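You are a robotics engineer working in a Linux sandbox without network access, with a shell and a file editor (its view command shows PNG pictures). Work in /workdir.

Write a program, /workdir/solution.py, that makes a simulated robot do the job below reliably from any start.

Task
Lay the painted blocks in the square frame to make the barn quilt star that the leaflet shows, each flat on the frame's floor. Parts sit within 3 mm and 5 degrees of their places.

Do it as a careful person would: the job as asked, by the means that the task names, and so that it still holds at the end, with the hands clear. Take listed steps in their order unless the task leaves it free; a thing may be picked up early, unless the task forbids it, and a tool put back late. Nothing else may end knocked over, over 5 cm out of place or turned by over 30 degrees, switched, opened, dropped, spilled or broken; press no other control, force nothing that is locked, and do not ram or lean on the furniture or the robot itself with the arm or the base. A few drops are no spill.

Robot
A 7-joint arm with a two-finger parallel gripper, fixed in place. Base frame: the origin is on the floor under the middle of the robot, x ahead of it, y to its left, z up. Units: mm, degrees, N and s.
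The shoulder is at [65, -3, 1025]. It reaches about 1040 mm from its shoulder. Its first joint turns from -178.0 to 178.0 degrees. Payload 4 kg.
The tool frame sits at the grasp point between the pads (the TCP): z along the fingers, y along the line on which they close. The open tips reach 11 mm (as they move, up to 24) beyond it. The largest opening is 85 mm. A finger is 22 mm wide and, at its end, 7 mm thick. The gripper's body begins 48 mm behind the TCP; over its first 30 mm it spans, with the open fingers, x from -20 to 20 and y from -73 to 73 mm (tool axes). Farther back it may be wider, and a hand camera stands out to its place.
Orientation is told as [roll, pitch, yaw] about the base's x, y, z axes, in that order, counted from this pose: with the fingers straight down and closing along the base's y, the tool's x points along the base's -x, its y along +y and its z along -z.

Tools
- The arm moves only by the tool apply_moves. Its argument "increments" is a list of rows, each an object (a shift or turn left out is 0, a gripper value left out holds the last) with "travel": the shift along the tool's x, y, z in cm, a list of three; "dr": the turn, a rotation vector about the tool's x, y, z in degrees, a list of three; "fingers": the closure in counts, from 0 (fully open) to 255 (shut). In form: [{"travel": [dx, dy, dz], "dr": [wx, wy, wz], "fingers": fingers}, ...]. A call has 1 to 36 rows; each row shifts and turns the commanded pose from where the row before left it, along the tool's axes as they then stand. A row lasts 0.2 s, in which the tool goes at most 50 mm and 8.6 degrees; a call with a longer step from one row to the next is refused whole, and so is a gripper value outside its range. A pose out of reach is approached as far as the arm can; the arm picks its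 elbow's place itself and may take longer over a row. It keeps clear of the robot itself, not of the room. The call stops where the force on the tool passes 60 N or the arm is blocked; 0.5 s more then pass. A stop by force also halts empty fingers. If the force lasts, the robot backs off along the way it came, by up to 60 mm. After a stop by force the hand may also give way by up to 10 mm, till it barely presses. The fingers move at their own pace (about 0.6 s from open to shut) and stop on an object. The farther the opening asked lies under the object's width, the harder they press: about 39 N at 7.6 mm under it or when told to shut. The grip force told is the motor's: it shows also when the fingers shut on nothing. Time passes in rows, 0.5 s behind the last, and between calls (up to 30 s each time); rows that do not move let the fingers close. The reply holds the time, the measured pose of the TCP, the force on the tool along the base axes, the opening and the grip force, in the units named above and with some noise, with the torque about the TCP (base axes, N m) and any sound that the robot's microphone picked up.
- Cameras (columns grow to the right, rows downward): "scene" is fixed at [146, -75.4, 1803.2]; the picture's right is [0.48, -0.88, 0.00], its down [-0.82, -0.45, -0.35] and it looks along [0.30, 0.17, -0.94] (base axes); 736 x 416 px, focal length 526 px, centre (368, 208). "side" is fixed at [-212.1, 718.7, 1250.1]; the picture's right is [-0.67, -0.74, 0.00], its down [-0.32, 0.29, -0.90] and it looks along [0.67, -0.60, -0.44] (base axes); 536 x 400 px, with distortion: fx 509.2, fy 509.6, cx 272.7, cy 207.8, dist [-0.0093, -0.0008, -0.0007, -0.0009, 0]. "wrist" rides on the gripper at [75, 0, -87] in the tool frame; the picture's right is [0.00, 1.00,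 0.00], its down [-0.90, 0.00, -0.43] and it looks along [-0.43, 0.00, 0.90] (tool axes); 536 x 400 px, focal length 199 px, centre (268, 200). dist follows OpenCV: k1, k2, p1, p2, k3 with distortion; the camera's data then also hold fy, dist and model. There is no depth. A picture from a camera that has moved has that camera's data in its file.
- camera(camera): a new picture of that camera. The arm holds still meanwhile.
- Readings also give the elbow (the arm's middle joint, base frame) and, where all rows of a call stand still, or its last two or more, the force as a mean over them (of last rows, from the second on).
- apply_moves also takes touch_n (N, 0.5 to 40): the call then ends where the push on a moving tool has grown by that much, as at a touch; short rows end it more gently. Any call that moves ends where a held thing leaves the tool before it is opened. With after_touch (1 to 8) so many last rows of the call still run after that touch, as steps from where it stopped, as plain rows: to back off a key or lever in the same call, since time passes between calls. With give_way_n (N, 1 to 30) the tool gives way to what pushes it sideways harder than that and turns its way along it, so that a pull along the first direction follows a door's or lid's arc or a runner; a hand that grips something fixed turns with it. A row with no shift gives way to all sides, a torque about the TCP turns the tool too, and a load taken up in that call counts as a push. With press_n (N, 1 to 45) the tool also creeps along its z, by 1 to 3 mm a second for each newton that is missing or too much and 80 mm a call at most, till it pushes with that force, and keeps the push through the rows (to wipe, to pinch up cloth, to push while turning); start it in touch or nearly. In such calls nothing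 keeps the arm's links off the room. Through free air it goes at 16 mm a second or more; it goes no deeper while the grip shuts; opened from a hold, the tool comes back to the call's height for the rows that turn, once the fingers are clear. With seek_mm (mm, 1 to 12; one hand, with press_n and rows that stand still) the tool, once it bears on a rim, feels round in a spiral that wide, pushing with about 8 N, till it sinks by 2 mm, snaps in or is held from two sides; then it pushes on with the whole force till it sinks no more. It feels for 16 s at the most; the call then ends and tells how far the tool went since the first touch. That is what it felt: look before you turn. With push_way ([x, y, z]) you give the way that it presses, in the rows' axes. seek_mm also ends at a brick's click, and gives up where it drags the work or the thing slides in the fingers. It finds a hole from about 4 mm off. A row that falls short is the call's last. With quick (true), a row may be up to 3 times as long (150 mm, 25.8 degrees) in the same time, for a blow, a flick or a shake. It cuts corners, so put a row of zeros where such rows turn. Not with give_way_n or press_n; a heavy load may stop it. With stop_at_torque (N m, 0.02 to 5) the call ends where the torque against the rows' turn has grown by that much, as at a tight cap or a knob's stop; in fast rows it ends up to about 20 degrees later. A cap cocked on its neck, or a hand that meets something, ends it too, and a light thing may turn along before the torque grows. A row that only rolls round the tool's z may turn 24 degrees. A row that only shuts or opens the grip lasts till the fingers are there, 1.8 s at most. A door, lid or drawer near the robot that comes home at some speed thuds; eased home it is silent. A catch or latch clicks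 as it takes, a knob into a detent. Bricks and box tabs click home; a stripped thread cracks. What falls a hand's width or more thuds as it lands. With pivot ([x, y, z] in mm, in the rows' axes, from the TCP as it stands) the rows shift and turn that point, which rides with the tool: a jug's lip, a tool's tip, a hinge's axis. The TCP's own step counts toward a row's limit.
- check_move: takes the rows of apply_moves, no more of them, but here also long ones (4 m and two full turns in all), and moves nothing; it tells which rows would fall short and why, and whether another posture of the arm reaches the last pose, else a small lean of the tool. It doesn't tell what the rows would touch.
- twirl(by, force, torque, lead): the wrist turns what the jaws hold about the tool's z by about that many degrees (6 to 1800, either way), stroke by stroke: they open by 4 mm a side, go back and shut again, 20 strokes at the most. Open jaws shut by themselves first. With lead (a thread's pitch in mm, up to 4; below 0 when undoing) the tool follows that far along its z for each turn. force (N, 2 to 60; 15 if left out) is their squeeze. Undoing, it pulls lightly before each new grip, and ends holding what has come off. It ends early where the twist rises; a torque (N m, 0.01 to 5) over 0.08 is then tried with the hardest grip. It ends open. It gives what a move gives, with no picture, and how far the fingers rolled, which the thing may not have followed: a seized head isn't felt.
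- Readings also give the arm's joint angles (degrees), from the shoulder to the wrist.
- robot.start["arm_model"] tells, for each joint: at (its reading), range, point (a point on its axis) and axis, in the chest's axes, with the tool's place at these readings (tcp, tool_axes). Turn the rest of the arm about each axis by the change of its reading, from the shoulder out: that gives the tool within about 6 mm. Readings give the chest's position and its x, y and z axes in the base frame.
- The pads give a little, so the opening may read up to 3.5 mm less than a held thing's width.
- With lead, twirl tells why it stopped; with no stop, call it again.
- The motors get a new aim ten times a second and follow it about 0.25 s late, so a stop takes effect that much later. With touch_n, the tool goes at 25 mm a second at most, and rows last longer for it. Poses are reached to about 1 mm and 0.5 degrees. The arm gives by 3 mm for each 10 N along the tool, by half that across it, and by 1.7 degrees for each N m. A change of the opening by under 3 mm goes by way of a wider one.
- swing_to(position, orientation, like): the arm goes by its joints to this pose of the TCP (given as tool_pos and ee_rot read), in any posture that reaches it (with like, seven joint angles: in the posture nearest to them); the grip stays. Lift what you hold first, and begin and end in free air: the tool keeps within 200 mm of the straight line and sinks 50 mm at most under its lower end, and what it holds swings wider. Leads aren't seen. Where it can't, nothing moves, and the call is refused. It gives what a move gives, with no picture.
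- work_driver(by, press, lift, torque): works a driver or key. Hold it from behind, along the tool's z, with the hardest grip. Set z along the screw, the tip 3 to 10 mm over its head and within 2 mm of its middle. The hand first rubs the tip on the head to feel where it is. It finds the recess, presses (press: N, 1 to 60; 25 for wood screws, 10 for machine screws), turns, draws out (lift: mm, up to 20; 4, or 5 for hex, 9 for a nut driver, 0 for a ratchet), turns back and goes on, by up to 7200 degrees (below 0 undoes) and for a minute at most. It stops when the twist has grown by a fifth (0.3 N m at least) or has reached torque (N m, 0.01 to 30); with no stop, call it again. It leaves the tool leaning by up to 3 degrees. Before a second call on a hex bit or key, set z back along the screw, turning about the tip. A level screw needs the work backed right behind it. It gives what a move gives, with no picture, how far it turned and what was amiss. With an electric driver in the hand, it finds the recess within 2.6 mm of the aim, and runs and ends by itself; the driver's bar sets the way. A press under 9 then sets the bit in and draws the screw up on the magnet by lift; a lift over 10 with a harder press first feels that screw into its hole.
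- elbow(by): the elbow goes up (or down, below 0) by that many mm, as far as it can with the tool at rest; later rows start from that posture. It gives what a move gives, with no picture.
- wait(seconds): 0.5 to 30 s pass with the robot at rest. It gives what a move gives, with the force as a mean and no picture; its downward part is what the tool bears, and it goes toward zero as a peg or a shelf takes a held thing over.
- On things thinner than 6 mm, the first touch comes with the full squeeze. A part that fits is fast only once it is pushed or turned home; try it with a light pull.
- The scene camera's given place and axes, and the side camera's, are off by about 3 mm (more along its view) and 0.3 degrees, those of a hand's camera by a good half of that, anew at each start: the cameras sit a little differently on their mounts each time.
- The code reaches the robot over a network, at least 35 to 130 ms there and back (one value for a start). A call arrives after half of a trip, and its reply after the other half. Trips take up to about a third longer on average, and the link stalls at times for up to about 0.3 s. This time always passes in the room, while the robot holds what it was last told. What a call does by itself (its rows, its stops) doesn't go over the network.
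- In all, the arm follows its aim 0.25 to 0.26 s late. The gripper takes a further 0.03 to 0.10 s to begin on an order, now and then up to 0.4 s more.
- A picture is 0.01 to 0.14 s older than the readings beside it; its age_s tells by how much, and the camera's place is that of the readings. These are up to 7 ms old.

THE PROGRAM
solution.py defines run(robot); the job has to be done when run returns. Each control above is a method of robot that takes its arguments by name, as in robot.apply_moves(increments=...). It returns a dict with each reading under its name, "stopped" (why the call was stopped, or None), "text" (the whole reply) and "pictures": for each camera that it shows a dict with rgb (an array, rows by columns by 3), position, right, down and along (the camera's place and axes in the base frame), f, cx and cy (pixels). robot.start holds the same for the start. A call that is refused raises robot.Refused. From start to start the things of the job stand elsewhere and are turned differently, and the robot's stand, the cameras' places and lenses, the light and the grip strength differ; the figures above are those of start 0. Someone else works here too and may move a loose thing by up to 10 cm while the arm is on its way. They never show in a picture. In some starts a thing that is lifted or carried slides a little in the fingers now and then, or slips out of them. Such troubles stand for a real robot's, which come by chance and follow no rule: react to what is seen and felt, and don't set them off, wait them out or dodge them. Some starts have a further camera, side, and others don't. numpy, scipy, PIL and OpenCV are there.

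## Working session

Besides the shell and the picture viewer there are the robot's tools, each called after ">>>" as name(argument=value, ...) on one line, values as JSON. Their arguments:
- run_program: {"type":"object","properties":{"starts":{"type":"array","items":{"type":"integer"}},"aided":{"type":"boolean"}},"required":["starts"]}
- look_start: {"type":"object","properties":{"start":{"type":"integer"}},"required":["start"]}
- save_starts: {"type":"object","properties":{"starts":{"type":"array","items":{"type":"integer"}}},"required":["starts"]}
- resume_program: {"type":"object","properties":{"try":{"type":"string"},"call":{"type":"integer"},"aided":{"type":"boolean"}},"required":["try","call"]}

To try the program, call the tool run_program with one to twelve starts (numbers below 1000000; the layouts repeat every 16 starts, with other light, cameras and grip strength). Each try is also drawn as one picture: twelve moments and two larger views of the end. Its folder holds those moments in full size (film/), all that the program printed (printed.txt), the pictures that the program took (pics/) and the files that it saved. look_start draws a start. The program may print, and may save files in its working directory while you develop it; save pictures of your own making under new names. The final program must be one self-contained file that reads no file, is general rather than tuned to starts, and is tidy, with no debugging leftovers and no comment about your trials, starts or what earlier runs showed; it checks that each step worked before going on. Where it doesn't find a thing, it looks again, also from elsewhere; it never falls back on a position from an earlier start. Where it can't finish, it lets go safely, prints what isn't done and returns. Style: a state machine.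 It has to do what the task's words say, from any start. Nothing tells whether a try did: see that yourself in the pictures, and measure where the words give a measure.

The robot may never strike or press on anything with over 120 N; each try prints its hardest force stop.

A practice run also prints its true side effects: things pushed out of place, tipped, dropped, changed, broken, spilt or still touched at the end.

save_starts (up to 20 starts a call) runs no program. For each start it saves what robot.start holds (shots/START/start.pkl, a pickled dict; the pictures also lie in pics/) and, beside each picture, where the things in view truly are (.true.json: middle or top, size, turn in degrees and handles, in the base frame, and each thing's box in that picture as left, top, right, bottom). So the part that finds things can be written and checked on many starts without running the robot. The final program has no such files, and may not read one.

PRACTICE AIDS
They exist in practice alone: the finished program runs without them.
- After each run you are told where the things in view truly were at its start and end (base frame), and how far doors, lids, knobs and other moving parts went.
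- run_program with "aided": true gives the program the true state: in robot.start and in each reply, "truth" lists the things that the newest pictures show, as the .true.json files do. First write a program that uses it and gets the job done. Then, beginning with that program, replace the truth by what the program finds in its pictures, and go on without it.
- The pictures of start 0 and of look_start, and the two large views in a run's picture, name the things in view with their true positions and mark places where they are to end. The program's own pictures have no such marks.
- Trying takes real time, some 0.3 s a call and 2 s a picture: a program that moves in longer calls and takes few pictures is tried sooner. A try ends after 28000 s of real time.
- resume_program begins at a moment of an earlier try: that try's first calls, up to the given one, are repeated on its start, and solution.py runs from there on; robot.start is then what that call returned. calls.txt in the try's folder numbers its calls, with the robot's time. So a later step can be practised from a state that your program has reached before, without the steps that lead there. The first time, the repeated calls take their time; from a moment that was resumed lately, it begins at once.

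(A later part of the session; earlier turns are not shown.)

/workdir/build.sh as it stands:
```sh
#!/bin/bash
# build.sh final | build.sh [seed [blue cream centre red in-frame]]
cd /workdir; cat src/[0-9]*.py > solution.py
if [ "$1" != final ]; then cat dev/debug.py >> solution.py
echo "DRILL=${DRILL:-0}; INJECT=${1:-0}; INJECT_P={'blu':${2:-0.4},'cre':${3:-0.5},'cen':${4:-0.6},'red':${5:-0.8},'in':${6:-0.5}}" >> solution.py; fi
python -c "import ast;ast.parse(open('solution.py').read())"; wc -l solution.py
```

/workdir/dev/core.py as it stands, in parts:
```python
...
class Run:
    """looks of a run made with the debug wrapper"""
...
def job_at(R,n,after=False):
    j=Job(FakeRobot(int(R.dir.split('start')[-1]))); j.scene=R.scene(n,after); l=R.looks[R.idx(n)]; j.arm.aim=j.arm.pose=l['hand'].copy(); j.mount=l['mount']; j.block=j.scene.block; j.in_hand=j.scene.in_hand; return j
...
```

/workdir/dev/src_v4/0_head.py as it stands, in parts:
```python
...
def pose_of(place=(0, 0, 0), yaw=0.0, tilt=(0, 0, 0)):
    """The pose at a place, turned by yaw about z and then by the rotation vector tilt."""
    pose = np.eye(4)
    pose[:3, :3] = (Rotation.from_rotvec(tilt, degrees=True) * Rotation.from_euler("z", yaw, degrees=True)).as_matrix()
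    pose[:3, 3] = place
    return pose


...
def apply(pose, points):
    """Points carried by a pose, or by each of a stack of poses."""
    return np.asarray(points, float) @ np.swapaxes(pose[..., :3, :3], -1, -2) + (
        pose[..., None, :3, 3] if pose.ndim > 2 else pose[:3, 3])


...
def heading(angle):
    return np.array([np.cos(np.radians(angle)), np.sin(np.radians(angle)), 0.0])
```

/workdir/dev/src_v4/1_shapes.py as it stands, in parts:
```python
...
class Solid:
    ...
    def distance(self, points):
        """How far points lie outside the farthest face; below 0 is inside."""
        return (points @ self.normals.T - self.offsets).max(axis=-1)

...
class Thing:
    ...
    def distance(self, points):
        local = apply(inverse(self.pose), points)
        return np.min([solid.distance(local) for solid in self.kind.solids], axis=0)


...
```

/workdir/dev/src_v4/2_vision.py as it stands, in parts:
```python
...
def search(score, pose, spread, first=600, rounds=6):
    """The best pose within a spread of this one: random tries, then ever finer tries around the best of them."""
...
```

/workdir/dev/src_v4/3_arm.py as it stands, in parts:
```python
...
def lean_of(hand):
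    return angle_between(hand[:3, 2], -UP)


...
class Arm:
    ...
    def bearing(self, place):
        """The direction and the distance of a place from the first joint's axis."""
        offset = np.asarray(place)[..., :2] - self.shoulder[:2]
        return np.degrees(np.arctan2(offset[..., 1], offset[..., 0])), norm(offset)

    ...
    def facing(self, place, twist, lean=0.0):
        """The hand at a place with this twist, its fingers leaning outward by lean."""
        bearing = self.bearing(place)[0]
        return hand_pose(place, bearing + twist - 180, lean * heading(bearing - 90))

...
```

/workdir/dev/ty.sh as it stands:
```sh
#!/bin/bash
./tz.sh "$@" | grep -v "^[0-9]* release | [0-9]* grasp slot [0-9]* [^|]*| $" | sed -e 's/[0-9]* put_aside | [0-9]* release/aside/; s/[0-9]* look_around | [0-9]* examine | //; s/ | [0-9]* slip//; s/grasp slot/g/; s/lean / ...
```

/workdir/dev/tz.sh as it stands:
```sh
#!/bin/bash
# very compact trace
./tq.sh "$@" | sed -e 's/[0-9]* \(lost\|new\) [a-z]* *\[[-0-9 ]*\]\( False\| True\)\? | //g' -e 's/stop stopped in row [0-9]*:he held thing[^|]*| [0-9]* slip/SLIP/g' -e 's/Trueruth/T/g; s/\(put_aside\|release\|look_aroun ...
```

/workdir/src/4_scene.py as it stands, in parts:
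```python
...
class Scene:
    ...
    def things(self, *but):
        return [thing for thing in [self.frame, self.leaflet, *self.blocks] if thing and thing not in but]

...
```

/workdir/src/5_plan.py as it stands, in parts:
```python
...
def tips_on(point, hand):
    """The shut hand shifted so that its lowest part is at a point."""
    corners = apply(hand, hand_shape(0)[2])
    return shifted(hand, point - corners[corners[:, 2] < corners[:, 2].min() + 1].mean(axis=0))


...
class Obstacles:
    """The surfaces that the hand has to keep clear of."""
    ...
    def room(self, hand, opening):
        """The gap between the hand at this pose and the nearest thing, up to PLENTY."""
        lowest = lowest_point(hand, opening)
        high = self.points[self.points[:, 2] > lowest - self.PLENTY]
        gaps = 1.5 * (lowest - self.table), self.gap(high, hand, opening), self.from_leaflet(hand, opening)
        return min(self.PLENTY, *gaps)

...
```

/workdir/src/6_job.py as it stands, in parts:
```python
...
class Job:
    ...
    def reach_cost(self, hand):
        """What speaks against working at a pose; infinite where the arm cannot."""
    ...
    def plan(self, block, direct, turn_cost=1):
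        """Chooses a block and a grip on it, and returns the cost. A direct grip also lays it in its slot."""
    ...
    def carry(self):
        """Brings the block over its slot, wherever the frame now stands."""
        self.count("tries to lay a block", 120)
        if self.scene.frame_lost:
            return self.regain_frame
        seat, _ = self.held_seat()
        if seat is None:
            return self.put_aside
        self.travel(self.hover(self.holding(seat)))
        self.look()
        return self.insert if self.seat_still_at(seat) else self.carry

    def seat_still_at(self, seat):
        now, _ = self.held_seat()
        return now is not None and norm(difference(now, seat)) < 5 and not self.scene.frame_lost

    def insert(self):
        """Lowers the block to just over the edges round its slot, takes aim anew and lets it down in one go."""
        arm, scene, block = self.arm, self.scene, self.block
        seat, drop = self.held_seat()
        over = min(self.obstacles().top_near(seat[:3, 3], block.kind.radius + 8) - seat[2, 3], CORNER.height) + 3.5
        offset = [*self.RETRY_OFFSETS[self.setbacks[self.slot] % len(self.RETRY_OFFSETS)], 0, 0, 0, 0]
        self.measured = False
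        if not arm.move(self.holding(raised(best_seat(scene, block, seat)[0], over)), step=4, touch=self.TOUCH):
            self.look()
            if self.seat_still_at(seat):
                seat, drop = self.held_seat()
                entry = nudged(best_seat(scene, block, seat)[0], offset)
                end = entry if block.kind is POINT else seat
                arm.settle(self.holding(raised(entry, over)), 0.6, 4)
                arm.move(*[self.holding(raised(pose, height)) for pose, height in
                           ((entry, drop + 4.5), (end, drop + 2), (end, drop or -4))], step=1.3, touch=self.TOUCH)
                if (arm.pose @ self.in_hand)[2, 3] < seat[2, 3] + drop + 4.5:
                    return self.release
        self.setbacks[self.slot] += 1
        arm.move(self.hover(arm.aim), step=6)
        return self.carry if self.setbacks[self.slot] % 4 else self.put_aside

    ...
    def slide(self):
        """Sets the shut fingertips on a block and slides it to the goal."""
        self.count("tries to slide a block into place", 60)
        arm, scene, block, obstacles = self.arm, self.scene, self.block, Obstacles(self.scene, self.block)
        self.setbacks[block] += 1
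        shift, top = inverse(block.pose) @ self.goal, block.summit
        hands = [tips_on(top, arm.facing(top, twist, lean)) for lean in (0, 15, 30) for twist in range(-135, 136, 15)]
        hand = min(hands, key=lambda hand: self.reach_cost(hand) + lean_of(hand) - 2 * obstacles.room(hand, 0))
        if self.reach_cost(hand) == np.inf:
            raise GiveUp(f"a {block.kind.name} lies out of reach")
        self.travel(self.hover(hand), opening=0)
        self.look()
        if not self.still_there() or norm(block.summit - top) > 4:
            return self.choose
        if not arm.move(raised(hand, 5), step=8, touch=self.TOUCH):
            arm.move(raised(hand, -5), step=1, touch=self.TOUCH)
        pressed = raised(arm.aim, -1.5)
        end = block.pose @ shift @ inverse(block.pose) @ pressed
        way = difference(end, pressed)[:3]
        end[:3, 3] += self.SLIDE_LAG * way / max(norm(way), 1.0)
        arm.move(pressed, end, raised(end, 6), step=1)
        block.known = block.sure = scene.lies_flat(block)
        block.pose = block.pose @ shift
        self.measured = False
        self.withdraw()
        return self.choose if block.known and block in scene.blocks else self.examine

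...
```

```bash
cd /workdir && python - <<'E'
import glob,collections,re
C=collections.Counter(); A=collections.Counter()
for f in sorted(glob.glob('runs/*/trace.txt')):
    st=[l.split()[1] for l in open(f) if re.match(r'\d+ [a-z_]+ t\d',l)]
    import itertools
    for k,g in itertools.groupby(st):
        n=len(list(g))
        if k=='carry': C[n]+=1
        if k=='approach': A[n]+=1
        if n>3: print(f,k,n)
print(C,A)
E
ls runs | wc -l; du -sh runs; df -h /workdir | tail -1
```

```text
runs/012_start3/trace.txt examine 12
runs/015_start2/trace.txt back_off 13
runs/016_start102/trace.txt regain_frame 13
runs/016_start120/trace.txt approach 6
runs/023_start105/trace.txt approach 101
Counter({1: 1101, 2: 31}) Counter({1: 1428, 2: 7, 3: 2, 6: 1, 101: 1})
69
4.2G	runs
/dev/vda        252G  5.6G   76G   7% /
```

```bash
cd /workdir && cat > /tmp/e3.py <<'E'
import sys; sys.path.insert(0,'dev'); from ed import sub
f='src/6_job.py'
sub(f,'''        return self.insert if self.seat_still_at(seat) else self.carry
''','''        if self.seat_still_at(seat):
            return self.insert
        self.setbacks[self.block] += 1
        return self.carry if self.setbacks[self.block] % 6 else self.put_aside
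''')
E
python /tmp/e3.py; awk 'length>120' src/*.py; ./build.sh; cat dev/sm.py
```

```text
2028 solution.py
from ev import *
import re,os
for d in sorted(glob.glob('/workdir/runs/%s_*'%sys.argv[1])):
    run=os.path.basename(d); R=Run(run); tr=open(d+'/trace.txt').read(); T=[l['truth'] for l in R.looks if l['truth']]
    E=sorted(errors(T[-1],R.scene(R.ns[-1]).frame),key=lambda x:-norm(x[1][:2]))
    print(run,len(E),' '.join('%d:%.1f'%(i,norm(e[:2])) for i,e in E[:3]),'%.1f°'%max(abs(e[3]) for _,e in E),'|',*['%s %d'%(k,tr.count(p)) for k,p in(('slide',' slide t'),('SLID','SLID'),('aside',' put_aside'),('slip','recover_from'),('ins',' insert t'),('exam',' examine'),('meas',' measure t'),('stop','back_off'),('lost','   lost'),('new','   new')) if tr.count(p)],'|',tr.strip().split()[-1])
```

>>> run_program(starts=[200,201,202,203,204,205,206,207,208,209,210,211])

```text
start 200: the program ran to its end; ended at 828 s after 542 calls; force stops 0; side effects: none; picture: runs/024_start200/film.png
truly, at the start (base frame, mm): square quilt frame middle [479.0, 392.0, 757.0], turned 47.0 degrees; blue square block middle [589.0, -4.0, 749.0], turned -147.0 degrees; large cream triangle middle [650.0, 143.0, 749.0], turned 121.0 degrees; small red triangle middle [391.0, 152.0, 755.0], turned 117.0 degrees; small red triangle middle [693.0, 242.0, 755.0], turned -103.0 degrees; blue square block middle [158.0, 451.0, 749.0], turned 107.0 degrees; large cream triangle middle [746.0, 328.0, 749.0], turned -51.0 degrees; small red triangle middle [600.0, 229.0, 755.0], turned -36.0 degrees; small red triangle middle [676.0, 404.0, 755.0], turned 142.0 degrees; blue square block middle [158.0, 713.0, 749.0], turned -96.0 degrees; large cream triangle middle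 [123.0, 550.0, 749.0], turned 32.0 degrees; small red triangle middle [213.0, 779.0, 755.0], turned -79.0 degrees; small red triangle middle [287.0, 692.0, 755.0], turned -96.0 degrees; blue square block middle [352.0, 261.0, 749.0], turned -171.0 degrees; large cream triangle middle [350.0, 583.0, 749.0], turned -4.0 degrees; small red triangle middle [269.0, 421.0, 755.0], turned 95.0 degrees
truly, at the end (base frame, mm): square quilt frame middle [479.0, 392.0, 757.0], turned 47.0 degrees; blue square block middle [482.0, 296.0, 776.0], turned -43.0 degrees; large cream triangle middle [429.0, 438.0, 776.0], turned -133.0 degrees; small red triangle middle [415.0, 373.0, 782.0], turned 2.0 degrees; small red triangle middle [465.0, 327.0, 782.0], turned -88.0 degrees; blue square block middle [383.0, 389.0, 776.0], turned 47.0 degrees; large cream triangle middle [528.0, 345.0, 776.0], turned 47.0 degrees; small red triangle middle [415.0, 405.0, 782.0], turned -178.0 degrees; small red triangle middle [495.0, 456.0, 782.0], turned 92.0 degrees; blue square block middle [575.0, 395.0, 776.0], turned -133.0 degrees; large cream triangle middle [432.0, 342.0, 776.0], turned -43.0 degrees; small red triangle middle [542.0, 410.0, 782.0], turned -177.0 degrees; small red triangle middle [544.0, 378.0, 782.0], turned 3.0 degrees; blue square block middle [476.0, 488.0, 776.0], turned -43.0 degrees; large cream triangle middle [526.0, 442.0, 776.0], turned 137.0 degrees; small red triangle middle [461.0, 456.0, 782.0], turned -89.0 degrees
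The star is laid.

start 201: the program ran to its end; ended at 772 s after 502 calls; force stops 0; side effects: none; picture: runs/024_start201/film.png
truly, at the start (base frame, mm): square quilt frame middle [501.0, 113.0, 757.0], turned -179.0 degrees; blue square block middle [281.0, -184.0, 749.0], turned 135.0 degrees; large cream triangle middle [431.0, -192.0, 749.0], turned -10.0 degrees; small red triangle middle [492.0, -56.0, 755.0], turned 59.0 degrees; small red triangle middle [331.0, 84.0, 755.0], turned 124.0 degrees; blue square block middle [560.0, 467.0, 749.0], turned 121.0 degrees; large cream triangle middle [534.0, -152.0, 749.0], turned 70.0 degrees; small red triangle middle [615.0, -67.0, 755.0], turned -1.0 degrees; small red triangle middle [603.0, -249.0, 755.0], turned -26.0 degrees; blue square block middle [369.0, 351.0, 749.0], turned -153.0 degrees; large cream triangle middle [379.0, 512.0, 749.0], turned 87.0 degrees; small red triangle middle [658.0, 545.0, 755.0], turned -167.0 degrees; small red triangle middle [692.0, 428.0, 755.0], turned -154.0 degrees; blue square block middle [344.0, 260.0, 749.0], turned 167.0 degrees; large cream triangle middle [477.0, 275.0, 749.0], turned -167.0 degrees; small red triangle middle [589.0, 299.0, 755.0], turned 106.0 degrees
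truly, at the end (base frame, mm): square quilt frame middle [501.0, 113.0, 757.0], turned -179.0 degrees; blue square block middle [570.0, 45.0, 776.0], turned -179.0 degrees; large cream triangle middle [433.0, 111.0, 776.0], turned -89.0 degrees; small red triangle middle [557.0, 147.0, 782.0], turned 46.0 degrees; small red triangle middle [534.0, 171.0, 782.0], turned -135.0 degrees; blue square block middle [434.0, 44.0, 776.0], turned 91.0 degrees; large cream triangle middle [500.0, 181.0, 776.0], turned -180.0 degrees; small red triangle middle [444.0, 145.0, 782.0], turned -44.0 degrees; small red triangle middle [467.0, 55.0, 782.0], turned 46.0 degrees; blue square block middle [433.0, 180.0, 776.0], turned -179.0 degrees; large cream triangle middle [502.0, 45.0, 776.0], turned 1.0 degrees; small red triangle middle [559.0, 79.0, 782.0], turned 135.0 degrees; small red triangle middle [536.0, 56.0, 782.0], turned -44.0 degrees; blue square block middle [569.0, 181.0, 776.0], turned 90.0 degrees; large cream triangle middle [570.0, 115.0, 776.0], turned 91.0 degrees; small red triangle middle [467.0, 169.0, 782.0], turned 136.0 degrees
The star is laid.

start 202: the program ran to its end; ended at 628 s after 414 calls; force stops 0; side effects: none; picture: runs/024_start202/film.png
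truly, at the start (base frame, mm): square quilt frame middle [372.0, 426.0, 757.0], turned -125.0 degrees; blue square block middle [540.0, 333.0, 749.0], turned 53.0 degrees; large cream triangle middle [596.0, 166.0, 749.0], turned 71.0 degrees; small red triangle middle [611.0, 287.0, 755.0], turned -123.0 degrees; small red triangle middle [304.0, 254.0, 755.0], turned -44.0 degrees; blue square block middle [13.0, 457.0, 749.0], turned -138.0 degrees; large cream triangle middle [516.0, 26.0, 749.0], turned 18.0 degrees; small red triangle middle [669.0, 105.0, 755.0], turned -132.0 degrees; small red triangle middle [488.0, 268.0, 755.0], turned 165.0 degrees; blue square block middle [223.0, 305.0, 749.0], turned -95.0 degrees; large cream triangle middle [297.0, 620.0, 749.0], turned 70.0 degrees; small red triangle middle [257.0, 826.0, 755.0], turned 106.0 degrees; small red triangle middle [231.0, 560.0, 755.0], turned 115.0 degrees; blue square block middle [-37.0, 734.0, 749.0], turned 178.0 degrees; large cream triangle middle [63.0, 590.0, 749.0], turned 113.0 degrees; small red triangle middle [213.0, 658.0, 755.0], turned 56.0 degrees
truly, at the end (base frame, mm): square quilt frame middle [373.0, 386.0, 757.0], turned -126.0 degrees; blue square block middle [277.0, 370.0, 776.0], turned 55.0 degrees; large cream triangle middle [317.0, 426.0, 776.0], turned -126.0 degrees; small red triangle middle [312.0, 359.0, 782.0], turned 9.0 degrees; small red triangle middle [380.0, 451.0, 782.0], turned 100.0 degrees; blue square block middle [388.0, 291.0, 776.0], turned -126.0 degrees; large cream triangle middle [428.0, 346.0, 776.0], turned 55.0 degrees; small red triangle middle [399.0, 327.0, 782.0], turned 99.0 degrees; small red triangle middle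 [306.0, 391.0, 782.0], turned -170.0 degrees; blue square block middle [357.0, 480.0, 776.0], turned -126.0 degrees; large cream triangle middle [413.0, 441.0, 776.0], turned 145.0 degrees; small red triangle middle [432.0, 412.0, 782.0], turned -170.0 degrees; small red triangle middle [346.0, 447.0, 782.0], turned -81.0 degrees; blue square block middle [467.0, 401.0, 776.0], turned 145.0 degrees; large cream triangle middle [332.0, 330.0, 776.0], turned -35.0 degrees; small red triangle middle [367.0, 320.0, 782.0], turned -80.0 degrees
The star is laid.

start 203: the program ran to its end; ended at 1081 s after 682 calls; force stops 0; side effects: none; picture: runs/024_start203/film.png
truly, at the start (base frame, mm): square quilt frame middle [515.0, -14.0, 757.0], turned -91.0 degrees; blue square block middle [579.0, -165.0, 749.0], turned -92.0 degrees; large cream triangle middle [427.0, -478.0, 749.0], turned 136.0 degrees; small red triangle middle [631.0, -317.0, 755.0], turned 128.0 degrees; small red triangle middle [337.0, -345.0, 755.0], turned 173.0 degrees; blue square block middle [393.0, 521.0, 749.0], turned -76.0 degrees; large cream triangle middle [483.0, -214.0, 749.0], turned -81.0 degrees; small red triangle middle [523.0, -418.0, 755.0], turned -1.0 degrees; small red triangle middle [515.0, -320.0, 755.0], turned -65.0 degrees; blue square block middle [335.0, 133.0, 749.0], turned -163.0 degrees; large cream triangle middle [335.0, 385.0, 749.0], turned -2.0 degrees; small red triangle middle [684.0, 359.0, 755.0], turned 81.0 degrees; small red triangle middle [547.0, 145.0, 755.0], turned -32.0 degrees; blue square block middle [358.0, 213.0, 749.0], turned -126.0 degrees; large cream triangle middle [449.0, 191.0, 749.0], turned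 76.0 degrees; small red triangle middle [568.0, 344.0, 755.0], turned -180.0 degrees
truly, at the end (base frame, mm): square quilt frame middle [515.0, -14.0, 757.0], turned -91.0 degrees; blue square block middle [449.0, 56.0, 776.0], turned -1.0 degrees; large cream triangle middle [584.0, -14.0, 776.0], turned 89.0 degrees; small red triangle middle [480.0, -69.0, 782.0], turned 44.0 degrees; small red triangle middle [572.0, 19.0, 782.0], turned 44.0 degrees; blue square block middle [584.0, 53.0, 776.0], turned -91.0 degrees; large cream triangle middle [516.0, 55.0, 776.0], turned 179.0 degrees; small red triangle middle [549.0, -71.0, 782.0], turned -47.0 degrees; small red triangle middle [458.0, -46.0, 782.0], turned -137.0 degrees; blue square block middle [446.0, -80.0, 776.0], turned 179.0 degrees; large cream triangle middle [512.0, -81.0, 776.0], turned -1.0 degrees; small red triangle middle [551.0, 42.0, 782.0], turned 44.0 degrees; small red triangle middle [482.0, 45.0, 782.0], turned 134.0 degrees; blue square block middle [582.0, -83.0, 776.0], turned 178.0 degrees; large cream triangle middle [447.0, -12.0, 776.0], turned -91.0 degrees; small red triangle middle [571.0, -47.0, 782.0], turned 134.0 degrees
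The star is laid.

start 204: the program ran to its end; ended at 1191 s after 726 calls; force stops 0; side effects: none; picture: runs/024_start204/film.png
truly, at the start (base frame, mm): square quilt frame middle [504.0, 58.0, 757.0], turned -97.0 degrees; blue square block middle [313.0, -273.0, 749.0], turned 106.0 degrees; large cream triangle middle [548.0, -131.0, 749.0], turned 157.0 degrees; small red triangle middle [461.0, -396.0, 755.0], turned -165.0 degrees; small red triangle middle [500.0, -252.0, 755.0], turned 76.0 degrees; blue square block middle [388.0, 472.0, 749.0], turned -151.0 degrees; large cream triangle middle [418.0, -203.0, 749.0], turned -106.0 degrees; small red triangle middle [633.0, -136.0, 755.0], turned 89.0 degrees; small red triangle middle [580.0, -264.0, 755.0], turned -160.0 degrees; blue square block middle [317.0, -37.0, 749.0], turned 71.0 degrees; large cream triangle middle [531.0, 493.0, 749.0], turned -45.0 degrees; small red triangle middle [519.0, 361.0, 755.0], turned -75.0 degrees; small red triangle middle [445.0, 366.0, 755.0], turned 58.0 degrees; blue square block middle [309.0, 229.0, 749.0], turned -51.0 degrees; large cream triangle middle [424.0, 241.0, 749.0], turned -87.0 degrees; small red triangle middle [586.0, 266.0, 755.0], turned -41.0 degrees
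truly, at the end (base frame, mm): square quilt frame middle [535.0, 37.0, 757.0], turned -94.0 degrees; blue square block middle [598.0, -35.0, 776.0], turned 176.0 degrees; large cream triangle middle [540.0, 106.0, 776.0], turned 176.0 degrees; small red triangle middle [590.0, 0.0, 782.0], turned 131.0 degrees; small red triangle middle [596.0, 66.0, 782.0], turned 41.0 degrees; blue square block middle [608.0, 100.0, 776.0], turned 176.0 degrees; large cream triangle middle [532.0, -31.0, 776.0], turned -4.0 degrees; small red triangle middle [507.0, 96.0, 782.0], turned 131.0 degrees; small red triangle middle [499.0, -19.0, 782.0], turned 41.0 degrees; blue square block middle [472.0, 109.0, 776.0], turned 86.0 degrees; large cream triangle middle [604.0, 32.0, 776.0], turned 86.0 degrees; small red triangle middle [475.0, 8.0, 782.0], turned -138.0 degrees; small red triangle middle [564.0, -21.0, 782.0], turned -49.0 degrees; blue square block middle [464.0, -26.0, 776.0], turned -94.0 degrees; large cream triangle middle [467.0, 42.0, 776.0], turned -94.0 degrees; small red triangle middle [480.0, 75.0, 782.0], turned -49.0 degrees
The star is laid.

start 205: the program ran to its end; ended at 789 s after 509 calls; force stops 0; side effects: none; picture: runs/024_start205/film.png
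truly, at the start (base frame, mm): square quilt frame middle [371.0, 378.0, 757.0], turned -37.0 degrees; blue square block middle [527.0, 299.0, 749.0], turned -128.0 degrees; large cream triangle middle [693.0, -52.0, 749.0], turned -98.0 degrees; small red triangle middle [743.0, 229.0, 755.0], turned 49.0 degrees; small red triangle middle [773.0, 61.0, 755.0], turned -179.0 degrees; blue square block middle [423.0, 631.0, 749.0], turned -53.0 degrees; large cream triangle middle [667.0, 251.0, 749.0], turned -143.0 degrees; small red triangle middle [742.0, 381.0, 755.0], turned 137.0 degrees; small red triangle middle [562.0, 211.0, 755.0], turned 153.0 degrees; blue square block middle [36.0, 576.0, 749.0], turned 20.0 degrees; large cream triangle middle [158.0, 516.0, 749.0], turned 15.0 degrees; small red triangle middle [299.0, 749.0, 755.0], turned 94.0 degrees; small red triangle middle [536.0, 460.0, 755.0], turned 145.0 degrees; blue square block middle [107.0, 432.0, 749.0], turned -65.0 degrees; large cream triangle middle [95.0, 621.0, 749.0], turned -52.0 degrees; small red triangle middle [308.0, 628.0, 755.0], turned 57.0 degrees
truly, at the end (base frame, mm): square quilt frame middle [371.0, 378.0, 757.0], turned -37.0 degrees; blue square block middle [358.0, 474.0, 776.0], turned -127.0 degrees; large cream triangle middle [425.0, 335.0, 776.0], turned 53.0 degrees; small red triangle middle [396.0, 316.0, 782.0], turned 98.0 degrees; small red triangle middle [437.0, 370.0, 782.0], turned 8.0 degrees; blue square block middle [276.0, 365.0, 776.0], turned -37.0 degrees; large cream triangle middle [316.0, 419.0, 776.0], turned -127.0 degrees; small red triangle middle [431.0, 404.0, 782.0], turned -172.0 degrees; small red triangle middle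 [304.0, 386.0, 782.0], turned -172.0 degrees; blue square block middle [466.0, 391.0, 776.0], turned -37.0 degrees; large cream triangle middle [413.0, 433.0, 776.0], turned 143.0 degrees; small red triangle middle [363.0, 311.0, 782.0], turned -82.0 degrees; small red triangle middle [378.0, 444.0, 782.0], turned 97.0 degrees; blue square block middle [384.0, 283.0, 776.0], turned -127.0 degrees; large cream triangle middle [330.0, 323.0, 776.0], turned -37.0 degrees; small red triangle middle [310.0, 352.0, 782.0], turned 8.0 degrees
The star is laid.

start 206: the program ran to its end; ended at 735 s after 464 calls; force stops 0; side effects: none; picture: runs/024_start206/film.png
truly, at the start (base frame, mm): square quilt frame middle [439.0, 53.0, 757.0], turned -178.0 degrees; blue square block middle [398.0, -383.0, 749.0], turned 22.0 degrees; large cream triangle middle [329.0, -153.0, 749.0], turned 46.0 degrees; small red triangle middle [574.0, -220.0, 755.0], turned 105.0 degrees; small red triangle middle [308.0, -289.0, 755.0], turned -3.0 degrees; blue square block middle [347.0, 418.0, 749.0], turned -141.0 degrees; large cream triangle middle [617.0, -90.0, 749.0], turned -63.0 degrees; small red triangle middle [553.0, -308.0, 755.0], turned 133.0 degrees; small red triangle middle [423.0, -295.0, 755.0], turned -37.0 degrees; blue square block middle [636.0, 478.0, 749.0], turned -37.0 degrees; large cream triangle middle [398.0, 579.0, 749.0], turned -15.0 degrees; small red triangle middle [546.0, 490.0, 755.0], turned -75.0 degrees; small red triangle middle [522.0, 371.0, 755.0], turned 6.0 degrees; blue square block middle [301.0, 263.0, 749.0], turned -79.0 degrees; large cream triangle middle [452.0, 330.0, 749.0], turned 92.0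 degrees; small red triangle middle [466.0, 476.0, 755.0], turned -115.0 degrees
truly, at the end (base frame, mm): square quilt frame middle [439.0, 53.0, 757.0], turned -178.0 degrees; blue square block middle [374.0, -17.0, 776.0], turned 92.0 degrees; large cream triangle middle [438.0, 121.0, 776.0], turned -178.0 degrees; small red triangle middle [495.0, 89.0, 782.0], turned 46.0 degrees; small red triangle middle [382.0, 17.0, 782.0], turned -133.0 degrees; blue square block middle [369.0, 119.0, 776.0], turned -178.0 degrees; large cream triangle middle [506.0, 56.0, 776.0], turned 91.0 degrees; small red triangle middle [408.0, -6.0, 782.0], turned 47.0 degrees; small red triangle middle [405.0, 109.0, 782.0], turned 137.0 degrees; blue square block middle [509.0, -13.0, 776.0], turned -88.0 degrees; large cream triangle middle [441.0, -16.0, 776.0], turned 2.0 degrees; small red triangle middle [496.0, 21.0, 782.0], turned 136.0 degrees; small red triangle middle [471.0, 111.0, 782.0], turned -133.0 degrees; blue square block middle [505.0, 123.0, 776.0], turned -88.0 degrees; large cream triangle middle [371.0, 51.0, 776.0], turned -88.0 degrees; small red triangle middle [474.0, -3.0, 782.0], turned -43.0 degrees
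The star is laid.

start 207: the program ran to its end; ended at 851 s after 564 calls; force stops 0; side effects: none; picture: runs/024_start207/film.png
truly, at the start (base frame, mm): square quilt frame middle [363.0, 392.0, 757.0], turned 57.0 degrees; blue square block middle [542.0, 44.0, 749.0], turned -49.0 degrees; large cream triangle middle [673.0, 127.0, 749.0], turned -21.0 degrees; small red triangle middle [780.0, 166.0, 755.0], turned -102.0 degrees; small red triangle middle [601.0, 301.0, 755.0], turned -121.0 degrees; blue square block middle [-10.0, 507.0, 749.0], turned 153.0 degrees; large cream triangle middle [472.0, 204.0, 749.0], turned -34.0 degrees; small red triangle middle [681.0, 340.0, 755.0], turned -16.0 degrees; small red triangle middle [552.0, 225.0, 755.0], turned -19.0 degrees; blue square block middle [103.0, 482.0, 749.0], turned 6.0 degrees; large cream triangle middle [87.0, 614.0, 749.0], turned -52.0 degrees; small red triangle middle [191.0, 753.0, 755.0], turned -112.0 degrees; small red triangle middle [330.0, 607.0, 755.0], turned -167.0 degrees; blue square block middle [211.0, 485.0, 749.0], turned -56.0 degrees; large cream triangle middle [209.0, 288.0, 749.0], turned -28.0 degrees; small red triangle middle [199.0, 648.0, 755.0], turned -41.0 degrees
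truly, at the end (base frame, mm): square quilt frame middle [363.0, 392.0, 757.0], turned 57.0 degrees; blue square block middle [384.0, 297.0, 776.0], turned -33.0 degrees; large cream triangle middle [421.0, 355.0, 776.0], turned 57.0 degrees; small red triangle middle [421.0, 422.0, 782.0], turned -168.0 degrees; small red triangle middle [303.0, 361.0, 782.0], turned 12.0 degrees; blue square block middle [457.0, 412.0, 776.0], turned 147.0 degrees; large cream triangle middle [306.0, 429.0, 776.0], turned -123.0 degrees; small red triangle middle [361.0, 325.0, 782.0], turned -78.0 degrees; small red triangle middle [298.0, 396.0, 782.0], turned -168.0 degrees; blue square block middle [269.0, 372.0, 776.0], turned -33.0 degrees; large cream triangle middle [326.0, 334.0, 776.0], turned -33.0 degrees; small red triangle middle [428.0, 389.0, 782.0], turned 13.0 degrees; small red triangle middle [334.0, 451.0, 782.0], turned -77.0 degrees; blue square block middle [343.0, 486.0, 776.0], turned -33.0 degrees; large cream triangle middle [400.0, 449.0, 776.0], turned 148.0 degrees; small red triangle middle [393.0, 333.0, 782.0], turned 102.0 degrees
The star is laid.

start 208: the program ran to its end; ended at 716 s after 467 calls; force stops 0; side effects: none; picture: runs/024_start208/film.png
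truly, at the start (base frame, mm): square quilt frame middle [528.0, 100.0, 757.0], turned -90.0 degrees; blue square block middle [360.0, -274.0, 749.0], turned 125.0 degrees; large cream triangle middle [524.0, -271.0, 749.0], turned 81.0 degrees; small red triangle middle [661.0, -210.0, 755.0], turned -26.0 degrees; small red triangle middle [597.0, -111.0, 755.0], turned -40.0 degrees; blue square block middle [372.0, 150.0, 749.0], turned 142.0 degrees; large cream triangle middle [485.0, -72.0, 749.0], turned -57.0 degrees; small red triangle middle [675.0, -102.0, 755.0], turned -79.0 degrees; small red triangle middle [330.0, 68.0, 755.0], turned 137.0 degrees; blue square block middle [337.0, 488.0, 749.0], turned 54.0 degrees; large cream triangle middle [593.0, 275.0, 749.0], turned 116.0 degrees; small red triangle middle [616.0, 372.0, 755.0], turned 136.0 degrees; small red triangle middle [527.0, 438.0, 755.0], turned -58.0 degrees; blue square block middle [387.0, 316.0, 749.0], turned -71.0 degrees; large cream triangle middle [473.0, 314.0, 749.0], turned 62.0 degrees; small red triangle middle [697.0, 402.0, 755.0], turned -171.0 degrees
truly, at the end (base frame, mm): square quilt frame middle [528.0, 100.0, 757.0], turned -90.0 degrees; blue square block middle [596.0, 32.0, 776.0], turned 180.0 degrees; large cream triangle middle [597.0, 101.0, 776.0], turned 90.0 degrees; small red triangle middle [562.0, 43.0, 782.0], turned -46.0 degrees; small red triangle middle [470.0, 133.0, 782.0], turned -45.0 degrees; blue square block middle [460.0, 168.0, 776.0], turned 90.0 degrees; large cream triangle middle [529.0, 168.0, 776.0], turned 180.0 degrees; small red triangle middle [471.0, 67.0, 782.0], turned -135.0 degrees; small red triangle middle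 [495.0, 158.0, 782.0], turned 135.0 degrees; blue square block middle [596.0, 168.0, 776.0], turned 0.0 degrees; large cream triangle middle [459.0, 99.0, 776.0], turned -90.0 degrees; small red triangle middle [495.0, 43.0, 782.0], turned 45.0 degrees; small red triangle middle [586.0, 66.0, 782.0], turned 135.0 degrees; blue square block middle [461.0, 32.0, 776.0], turned -90.0 degrees; large cream triangle middle [528.0, 31.0, 776.0], turned 0.0 degrees; small red triangle middle [563.0, 156.0, 782.0], turned -135.0 degrees
The star is laid.

start 209: the program ran to its end; ended at 961 s after 592 calls; force stops 0; side effects: none; picture: runs/024_start209/film.png
truly, at the start (base frame, mm): square quilt frame middle [524.0, 12.0, 757.0], turned -99.0 degrees; blue square block middle [313.0, -315.0, 749.0], turned -5.0 degrees; large cream triangle middle [405.0, -496.0, 749.0], turned 131.0 degrees; small red triangle middle [567.0, -278.0, 755.0], turned 109.0 degrees; small red triangle middle [620.0, -385.0, 755.0], turned 110.0 degrees; blue square block middle [334.0, 173.0, 749.0], turned -5.0 degrees; large cream triangle middle [481.0, -190.0, 749.0], turned -107.0 degrees; small red triangle middle [601.0, -160.0, 755.0], turned -9.0 degrees; small red triangle middle [445.0, -362.0, 755.0], turned 109.0 degrees; blue square block middle [427.0, 271.0, 749.0], turned -84.0 degrees; large cream triangle middle [323.0, 322.0, 749.0], turned 134.0 degrees; small red triangle middle [780.0, 329.0, 755.0], turned 86.0 degrees; small red triangle middle [536.0, 199.0, 755.0], turned -47.0 degrees; blue square block middle [420.0, 379.0, 749.0], turned 177.0 degrees; large cream triangle middle [319.0, -89.0, 749.0], turned -37.0 degrees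; small red triangle middle [328.0, 446.0, 755.0], turned -57.0 degrees
truly, at the end (base frame, mm): square quilt frame middle [524.0, 12.0, 757.0], turned -99.0 degrees; blue square block middle [602.0, 69.0, 776.0], turned -9.0 degrees; large cream triangle middle [592.0, 2.0, 776.0], turned 81.0 degrees; small red triangle middle [472.0, 54.0, 782.0], turned -54.0 degrees; small red triangle middle [566.0, 64.0, 782.0], turned 37.0 degrees; blue square block middle [468.0, 90.0, 776.0], turned -9.0 degrees; large cream triangle middle [535.0, 80.0, 776.0], turned 171.0 degrees; small red triangle middle [462.0, -13.0, 782.0], turned -143.0 degrees; small red triangle middle [482.0, -39.0, 782.0], turned 37.0 degrees; blue square block middle [447.0, -45.0, 776.0], turned -99.0 degrees; large cream triangle middle [513.0, -55.0, 776.0], turned -9.0 degrees; small red triangle middle [587.0, 37.0, 782.0], turned 36.0 degrees; small red triangle middle [500.0, 74.0, 782.0], turned 126.0 degrees; blue square block middle [581.0, -66.0, 776.0], turned 171.0 degrees; large cream triangle middle [456.0, 22.0, 776.0], turned -99.0 degrees; small red triangle middle [576.0, -30.0, 782.0], turned 126.0 degrees
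The star is laid.

start 210: the program ran to its end; ended at 847 s after 536 calls; force stops 0; side effects: none; picture: runs/024_start210/film.png
truly, at the start (base frame, mm): square quilt frame middle [478.0, 50.0, 757.0], turned -90.0 degrees; blue square block middle [582.0, -178.0, 749.0], turned 155.0 degrees; large cream triangle middle [412.0, -291.0, 749.0], turned -21.0 degrees; small red triangle middle [669.0, -296.0, 755.0], turned -47.0 degrees; small red triangle middle [306.0, -59.0, 755.0], turned -2.0 degrees; blue square block middle [507.0, 344.0, 749.0], turned -70.0 degrees; large cream triangle middle [486.0, -157.0, 749.0], turned -79.0 degrees; small red triangle middle [573.0, -361.0, 755.0], turned 115.0 degrees; small red triangle middle [304.0, 80.0, 755.0], turned 85.0 degrees; blue square block middle [593.0, 300.0, 749.0], turned 175.0 degrees; large cream triangle middle [387.0, 445.0, 749.0], turned 34.0 degrees; small red triangle middle [631.0, 173.0, 755.0], turned 71.0 degrees; small red triangle middle [674.0, 325.0, 755.0], turned 18.0 degrees; blue square block middle [307.0, 315.0, 749.0], turned 85.0 degrees; large cream triangle middle [416.0, 266.0, 749.0], turned -65.0 degrees; small red triangle middle [289.0, 218.0, 755.0], turned -56.0 degrees
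truly, at the end (base frame, mm): square quilt frame middle [478.0, 50.0, 757.0], turned -90.0 degrees; blue square block middle [546.0, 118.0, 776.0], turned -180.0 degrees; large cream triangle middle [409.0, 50.0, 776.0], turned -90.0 degrees; small red triangle middle [445.0, -7.0, 782.0], turned 45.0 degrees; small red triangle middle [421.0, 83.0, 782.0], turned -45.0 degrees; blue square block middle [410.0, 118.0, 776.0], turned -180.0 degrees; large cream triangle middle [547.0, 50.0, 776.0], turned 90.0 degrees; small red triangle middle [512.0, -7.0, 782.0], turned -44.0 degrees; small red triangle middle [534.0, 84.0, 782.0], turned 45.0 degrees; blue square block middle [546.0, -18.0, 776.0], turned 90.0 degrees; large cream triangle middle [478.0, -19.0, 776.0], turned 0.0 degrees; small red triangle middle [445.0, 105.0, 782.0], turned 135.0 degrees; small red triangle middle [422.0, 17.0, 782.0], turned -135.0 degrees; blue square block middle [411.0, -18.0, 776.0], turned 90.0 degrees; large cream triangle middle [477.0, 118.0, 776.0], turned 180.0 degrees; small red triangle middle [534.0, 16.0, 782.0], turned 136.0 degrees
The star is laid.

start 211: the program ran to its end; ended at 763 s after 462 calls; force stops 0; side effects: none; picture: runs/024_start211/film.png
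truly, at the start (base frame, mm): square quilt frame middle [441.0, 443.0, 757.0], turned 134.0 degrees; blue square block middle [527.0, 37.0, 749.0], turned -59.0 degrees; large cream triangle middle [720.0, 146.0, 749.0], turned 177.0 degrees; small red triangle middle [723.0, 280.0, 755.0], turned 67.0 degrees; small red triangle middle [651.0, 332.0, 755.0], turned -86.0 degrees; blue square block middle [72.0, 564.0, 749.0], turned 80.0 degrees; large cream triangle middle [622.0, 85.0, 749.0], turned 42.0 degrees; small red triangle middle [866.0, 336.0, 755.0], turned -67.0 degrees; small red triangle middle [552.0, 302.0, 755.0], turned 98.0 degrees; blue square block middle [122.0, 480.0, 749.0], turned -60.0 degrees; large cream triangle middle [347.0, 724.0, 749.0], turned -54.0 degrees; small red triangle middle [171.0, 402.0, 755.0], turned 168.0 degrees; small red triangle middle [202.0, 699.0, 755.0], turned -6.0 degrees; blue square block middle [238.0, 336.0, 749.0], turned -89.0 degrees; large cream triangle middle [216.0, 506.0, 749.0], turned 167.0 degrees; small red triangle middle [122.0, 626.0, 755.0], turned 170.0 degrees
truly, at the end (base frame, mm): square quilt frame middle [441.0, 443.0, 757.0], turned 134.0 degrees; blue square block middle [536.0, 441.0, 776.0], turned -46.0 degrees; large cream triangle middle [391.0, 396.0, 776.0], turned -46.0 degrees; small red triangle middle [422.0, 381.0, 782.0], turned -91.0 degrees; small red triangle middle [378.0, 460.0, 782.0], turned 179.0 degrees; blue square block middle [439.0, 348.0, 776.0], turned 44.0 degrees; large cream triangle middle [393.0, 493.0, 776.0], turned -136.0 degrees; small red triangle middle [505.0, 458.0, 782.0], turned 179.0 degrees; small red triangle middle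 [424.0, 507.0, 782.0], turned -91.0 degrees; blue square block middle [344.0, 446.0, 776.0], turned -46.0 degrees; large cream triangle middle [488.0, 394.0, 776.0], turned 44.0 degrees; small red triangle middle [377.0, 428.0, 782.0], turned -1.0 degrees; small red triangle middle [456.0, 379.0, 782.0], turned 89.0 degrees; blue square block middle [443.0, 539.0, 776.0], turned -137.0 degrees; large cream triangle middle [491.0, 490.0, 776.0], turned 134.0 degrees; small red triangle middle [505.0, 425.0, 782.0], turned -2.0 degrees
The star is laid.
```

```bash
cd /workdir/dev; for s in 200 201 202 203 204 205 206 207 208 209 210 211; do echo "== $s"; ./ty.sh 024_start$s | sed -e 's/^0 begin.*survey | //' | cut -c1-300; done
```

```text
== 200
32 g 0  | 
42 SLIP | 67 found [448 434 776 0] T | 69 g 0  | 
76 SLID [-0 -0 0 -0 1 0] | 84 release | 90 g 1  | 
119 SLIP | 136 found [571 47 749 0] T | 138 g 2  | 
316 SLID [-0 -1 0 -0 -0 -5] | aside | 326 g 10  | 
366 release | 378 M12 11:[-0 -1 0] 4:[0 -1 0] 2:[-0 -1 0] | 380 g 12  | 
401 release | 413 M13 4:[0 -1 -0] 11:[-0 -1 0] 2:[-1 -0 0] | 415 g 13  | 
505 SLID [-1 1 2 -2 0 -2] | aside | 516 g 16  | 
529 release | 541 M17 2:[-1 -1 0] 6:[-1 0 -0] 1:[-1 0 0] | 541 finish | 542 end steps=151 reach a block=21 lay a block=26 blockshat sl=2 examinations o=2 blocks set asi=2 checks of the =3 real 921 | 
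== 201
32 g 0  | 
46 release | 66 found [297 297 749 0] T | 68 g 1  | 
aside | 420 g 15  | 
aside | 459 g 16  | 
473 release | 485 M17 16:[-0 2 0] 4:[0 1 -0] 14:[-1 -0 0] | 485 slide red [557 82 767 136 0] | 
501 M17 4:[0 1 0] 14:[-1 -0 0] 13:[-0 -1 -0] | 501 finish | 502 end steps=142 reach a block=20 lay a block=23 blocks set asi=2 checks ofhe =2 real 884 | 
== 202
32 g 0  | 
334 release | 346 M15 10:[1 0 0] 14:[0 1 -0] 9:[0 -1 0] | 348 g 15 direct w30 L15 c8 | 
aside | 388 g 16  | 
401 release | 413 M17 10:[1 1 0] 9:[0 -1 0] 14:[0 1 -0] | 413 finish | 414 end steps=119 reach a block=18 lay a block=17 checks ofhe =2 real 726 | 
== 203
32 g 0  | 
148 SLIP | 173 found [496 20 776 0] T | 175 g 4  | 
279 release | 291 M9 4:[-0 1 0] 7:[-1 -0 0] 3:[0 0 0] | 291 slide crea [515 53 767 179 0] | 
301 g 9  | 
315 release | 327 M10 9:[1 1 -0] 7:[-1 -0 0] 0:[0 0 0] | 329 g 10  | 
346 release | 358 M11 9:[1 1 -0] 7:[-1 -0 0] 2:[-0 0 -0] | 360 g 11  | 
374 release | 386 M12 9:[1 1 -0] 7:[-1 -0 0] 5:[0 1 0] | 388 g 12  | 
406 release | 418 M13 9:[1 1 -0] 7:[-1 -0 0] 5:[0 1 0] | 420 g 13  | 
431 SLID [2 -0 0 -0 0 0] | aside | 439 slide crea [515 -84 767 -1 0] | 
449 g 13  | 
461 SLID [1 0 0 0 -0 -0] | aside | 471 g 13  | 
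495 release | 507 M14 6:[0 2 -0] 9:[1 1 -0] 12:[0 1 0] | 507 slide crea [583 -16 767 89 0] | 
517 g 14  | 
564 slip | 565 SLIP | 582 found [694 364 755 89] T | 584 g 16 ASIDE w30 L90 c64 | 
aside | 602 examine | 610 found [588 319 755 89] T | 612 g 16 ASIDE w30 L90 c47 | 
aside | 631 examine | 639 found [602 295 755 0] T | 641 g 16  | 
669 release | 681 M17 6:[0 2 0] 9:[1 1 -0] 7:[1 -0 0] | 681 finish | 682 end steps=180 reach a block=23 lay a block=27 blockshat sl=3 examinations o=4 checks of the =7 slide a block =3 blocks set asi | 
== 204
32 g 0  | 
aside | 339 M11 8:[-1 0 0] 4:[0 -1 -0] 7:[-1 -0 -0] | 341 g 11  | 
350 SLIP | 375 found [481 -20 800 89] T | 377 g 11 ASIDE w30 L90 c47 | 
387 put_aside | 389 SLID [-1 0 -0 0 1 1] | 391 release | 396 examine | 404 found [580 -207 755 0] T | 406 g 11  | 
432 release | 444 M12 11:[0 1 0] 5:[0 1 0] 8:[-1 0 0] | 446 g 12  | 
455 SLIP | 472 found [497 -158 751 89] T | 480 M12 11:[-0 1 0] 5:[0 1 0] 8:[-1 0 0] | 482 g 12  | 
542 SLID [-0 -1 0 0 -0 -3] | aside | 552 g 14  | 
aside | 590 examine | 598 found [503 -217 755 0] T | 606 M15 12:[-1 -0 0] 11:[-0 1 0] 1:[-1 0 0] | 608 g 15  | 
617 slip | 618 SLIP | 635 found [511 -210 755 0] T | 637 g 15  | 
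653 release | 665 M16 15:[0 2 -0] 8:[-0 1 0] 12:[-1 -0 0] | 665 slide red [591 67 767 41 0] | 
673 survey | 689 examine | 697 found [319 366 755 0] T | 699 g 16  | 
713 release | 725 M17 8:[-0 1 0] 12:[-1 -0 0] 16:[1 -0 0] | 725 finish | 726 end steps=187 searches ofh=2 reach a block=24 lay a block=28 blocks set asi=4 checks of the =6 blocks that sl=4 examinations o | 
== 205
34 g 0  | 
109 SLIP | 126 found [35 579 749 0] T | 128 g 3  | 
202 SLIP | 227 found [162 530 749 0] T | 229 look_around | 235 examine | 243 found [158 460 749 0] T | 245 g 6  | 
281 release | 293 M8 7:[-1 -0 -0] 2:[-0 -0 0] 1:[-0 0 0] | 295 g 8  | 
aside | 481 g 16  | 
496 release | 508 M17 7:[-2 -0 0] 10:[-0 1 0] 16:[1 1 0] | 508 finish | 509 end steps=137 reach a block=21 lay a block=19 blockshat sl=2 examinations o=3 checks of the =2 real 872 | 
== 206
32 g 0  | 
318 SLIP | 335 found [324 -257 755 0] T | 337 g 13  | 
401 release | 413 M16 7:[-1 -1 0] 13:[-2 -0 -0] 8:[-1 -1 0] | 415 g 16  | 
430 SLIP | 455 found [495 20 782 0] T | 463 M17 13:[-2 -0 -0] 16:[-1 -0 -1] 7:[-1 -1 0] | 463 finish | 464 end steps=127 reach a block=18 lay a block=20 blockshat sl=2 examinations o=2 checks of the =2 real 826 | 
== 207
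32 g 0  | 
167 SLIP | 192 found [170 518 749 0] T | 194 g 6  | 
377 release | 389 M13 12:[-2 -0 -0] 6:[-1 -2 0] 0:[0 1 -0] | 389 slide crea [327 332 767 -32 0] | 
405 M13 12:[-2 0 0] 6:[-1 -0 0] 2:[-1 -1 -0] | 407 g 13  | 
431 SLID [2 -0 0 -0 0 1] | aside | 441 g 13 direct w30 L7 c4 | 
514 SLID [-0 1 0 -0 -0 4] | aside | 524 g 16  | 
551 release | 563 M17 12:[-1 0 0] 2:[-1 -1 0] 8:[-1 0 0] | 563 finish | 564 end steps=157 reach a block=20 lay a block=31 checks ofhe =3 blocks set asi=2 real 959 | 
== 208
32 g 0  | 
205 SLIP | 222 found [365 -156 758 0] T | 224 g 8  | 
346 SLID [-1 -1 0 0 0 -2] | 352 release | 364 M14 7:[1 -0 0] 4:[0 -1 0] 5:[-0 0 0] | 366 g 14  | 
400 SLID [0 -1 -0 0 0 0] | aside | 411 g 15  | 
424 release | 436 M16 7:[2 -0 0] 4:[0 -1 -0] 5:[-0 1 0] | 438 g 16  | 
454 release | 466 M17 7:[1 -0 0] 16:[-1 -1 0] 5:[-0 0 0] | 466 finish | 467 end steps=135 reach a block=19 lay a block=22 checks ofhe =3 real 823 | 
== 209
32 g 0  | 
233 release | 245 M10 7:[1 -0 0] 4:[0 -1 -0] 0:[0 0 0] | 245 slide crea [458 23 767 -98 0] | 
255 g 10  | 
264 SLID [-0 -1 0 -0 -0 -5] | aside | 274 g 10  | 
307 release | 319 M11 5:[-2 0 0] 10:[-0 2 -1] 7:[1 -0 0] | 321 g 11  | 
362 release | 374 M13 10:[-0 1 -0] 11:[-1 0 0] 5:[-1 0 0] | 376 g 13  | 
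406 SLIP | 423 found [596 -262 754 89] T | 425 g 14  | 
aside | 482 examine | 490 found [578 -286 755 0] T | 492 g 16  | 
503 SLIP | 528 found [568 8 814 74] T | 530 g 16 ASIDE w58 L15 c14 | 
539 SLID [0 -1 0 -2 -0 1] | aside | 550 g 16  | 
563 release | 575 M17 15:[-0 3 0] 8:[-0 1 0] 10:[0 1 -0] | 575 slide red [581 36 767 36 0] | 
591 M17 8:[-0 1 0] 6:[-0 1 -0] 10:[-0 1 -0] | 591 finish | 592 end steps=164 reach a block=22 lay a block=25 checks ofhe =5 slide a block =2 blocks set asi=3 blocks that sl=2 examinations o | 
== 210
32 g 0  | 
51 release | 71 found [556 216 749 0] T | 73 g 1  | 
82 SLIP | 107 found [435 197 761 89] T | 109 g 1  | 
141 SLIP | 166 found [289 153 749 0] T | 168 g 2  | 
aside | 207 g 3  | 
459 release | 471 M15 9:[-0 1 -0] 11:[0 -1 -0] 5:[-1 0 -0] | 473 g 15  | 
496 release | 500 examine | 508 found [289 218 755 0] T | 510 g 16  | 
523 release | 535 M17 9:[-1 1 0] 11:[0 -1 -0] 16:[-1 -0 0] | 535 finish | 536 end steps=143 reach a block=21 lay a block=21 examinations o=4 blockshat sl=2 checks of the =2 real 906 | 
== 211
38 g 0  | 
206 release | 218 M8 7:[0 3 0] 4:[0 -1 0] 5:[-1 0 -0] | 218 slide crea [485 397 767 44 0] | 
228 g 8  | 
304 release | 316 M12 11:[-0 -1 0] 4:[0 -1 -0] 10:[-1 0 0] | 318 g 12  | 
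aside | 423 examine | 431 found [619 260 755 0] T | 433 g 16  | 
449 release | 461 M17 11:[-0 -1 0] 6:[-1 -0 0] 7:[-0 -1 -0] | 461 finish | 462 end steps=131 reach a block=18 lay a block=20 checks ofhe =3 real 855 | 
```

```bash
cd /workdir && sed -i 's/for lean in (0, 15, 30) for twist in range(-135, 136, 15)\]/for lean in LEANS for twist in range(-135, 136, 15)]/' src/6_job.py && python - <<'E'
import sys; sys.path.insert(0,'dev'); from ed import sub
sub('src/6_job.py','''        hands = [tips_on(top, arm.facing(top, twist, lean)) for lean in LEANS for twist in range(-135, 136, 15)]
''','''        hands = [tips_on(top, arm.facing(top, twist, lean))
                 for lean in range(0, 46, 15) for twist in range(-135, 136, 15)]
''')
E
cd dev; cat > a5.py <<'E'
from core import *
import re
rng=np.random.default_rng(1)
runs=['024_start%d'%s for s in range(200,212)]+['023_start100','022_start101','021_start102','022_start103']
tot=bad=0
for run in runs:
    R=Run(run); n=int(re.search(r'(\d+) approach',open(R.dir+'/trace.txt').read()).group(1))
    j=job_at(R,n+2); sc=j.scene; out=[]
    far=sorted(sc.blocks,key=lambda b:-j.arm.bearing(b.place)[1])[:5]+sorted(sc.blocks,key=lambda b:j.arm.bearing(b.place)[1])[:2]
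    for b in far:
        p0=b.pose.copy()
        for k in range(8):
            b.pose=pose_of(p0[:3,3]+rng.uniform(20,100)*heading(rng.uniform(0,360)),rng.uniform(0,360))
            P=apply(b.pose,b.kind.points)
            if min(t.distance(P).min() for t in sc.things(b))<5: continue
            j.slot=next(s for s in j.slots if s.kind is b.kind); tot+=1
            if j.plan(b,False)==np.inf:
                bad+=1; ob=Obstacles(sc,b); top=b.summit
                hands=[tips_on(top,j.arm.facing(top,t,l)) for l in range(0,46,15) for t in range(-135,136,15)]
                h=min(hands,key=lambda h:j.reach_cost(h)+lean_of(h)-2*ob.room(h,0))
                out.append('%s d%.0f lf%.0f slide %.0f/%.0f/%.0f'%(b.kind.name[:3],j.arm.bearing(b.place)[1],sc.leaflet.distance(P).min(),j.reach_cost(h),lean_of(h),ob.room(h,0)))
        b.pose=p0
    print(run,'max d %.0f min %.0f'%(j.arm.bearing(far[0].place)[1],j.arm.bearing(far[5].place)[1]),out,flush=True)
print(tot,bad)
E
timeout 560 python a5.py
```

```text
024_start200 max d 792 min 364 ['blu d818 lf162 slide 4/30/8']
024_start201 max d 808 min 284 ['red d781 lf34 slide 3/15/-2', 'red d208 lf366 slide inf/0/8']
024_start202 max d 849 min 346 ['red d773 lf15 slide 4/30/-10']
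024_start203 max d 720 min 306 []
024_start204 max d 679 min 260 ['blu d164 lf365 slide inf/0/8']
024_start205 max d 786 min 433 []
024_start206 max d 748 min 310 []
024_start207 max d 764 min 325 ['cre d229 lf416 slide inf/0/8']
024_start208 max d 753 min 279 ['red d702 lf7 slide 2/0/-1']
024_start209 max d 792 min 275 ['cre d202 lf355 slide inf/0/8']
024_start210 max d 694 min 252 ['red d153 lf411 slide inf/0/8', 'red d197 lf351 slide inf/0/8', 'red d210 lf345 slide inf/0/8']
024_start211 max d 873 min 381 ['red d799 lf13 slide 4/30/4']
023_start100 max d 754 min 245 ['blu d206 lf361 slide inf/0/8', 'blu d211 lf335 slide inf/0/8']
022_start101 max d 861 min 325 ['red d727 lf7 slide 3/15/-4', 'red d791 lf30 slide 4/30/8']
021_start102 max d 704 min 307 []
022_start103 max d 739 min 232 ['blu d734 lf30 slide 3/15/-5', 'red d197 lf349 slide inf/0/8', 'red d207 lf340 slide inf/0/8', 'red d201 lf337 slide inf/0/8', 'cre d203 lf388 slide inf/0/8', 'cre d218 lf341 slide inf/0/8']
726 22
```

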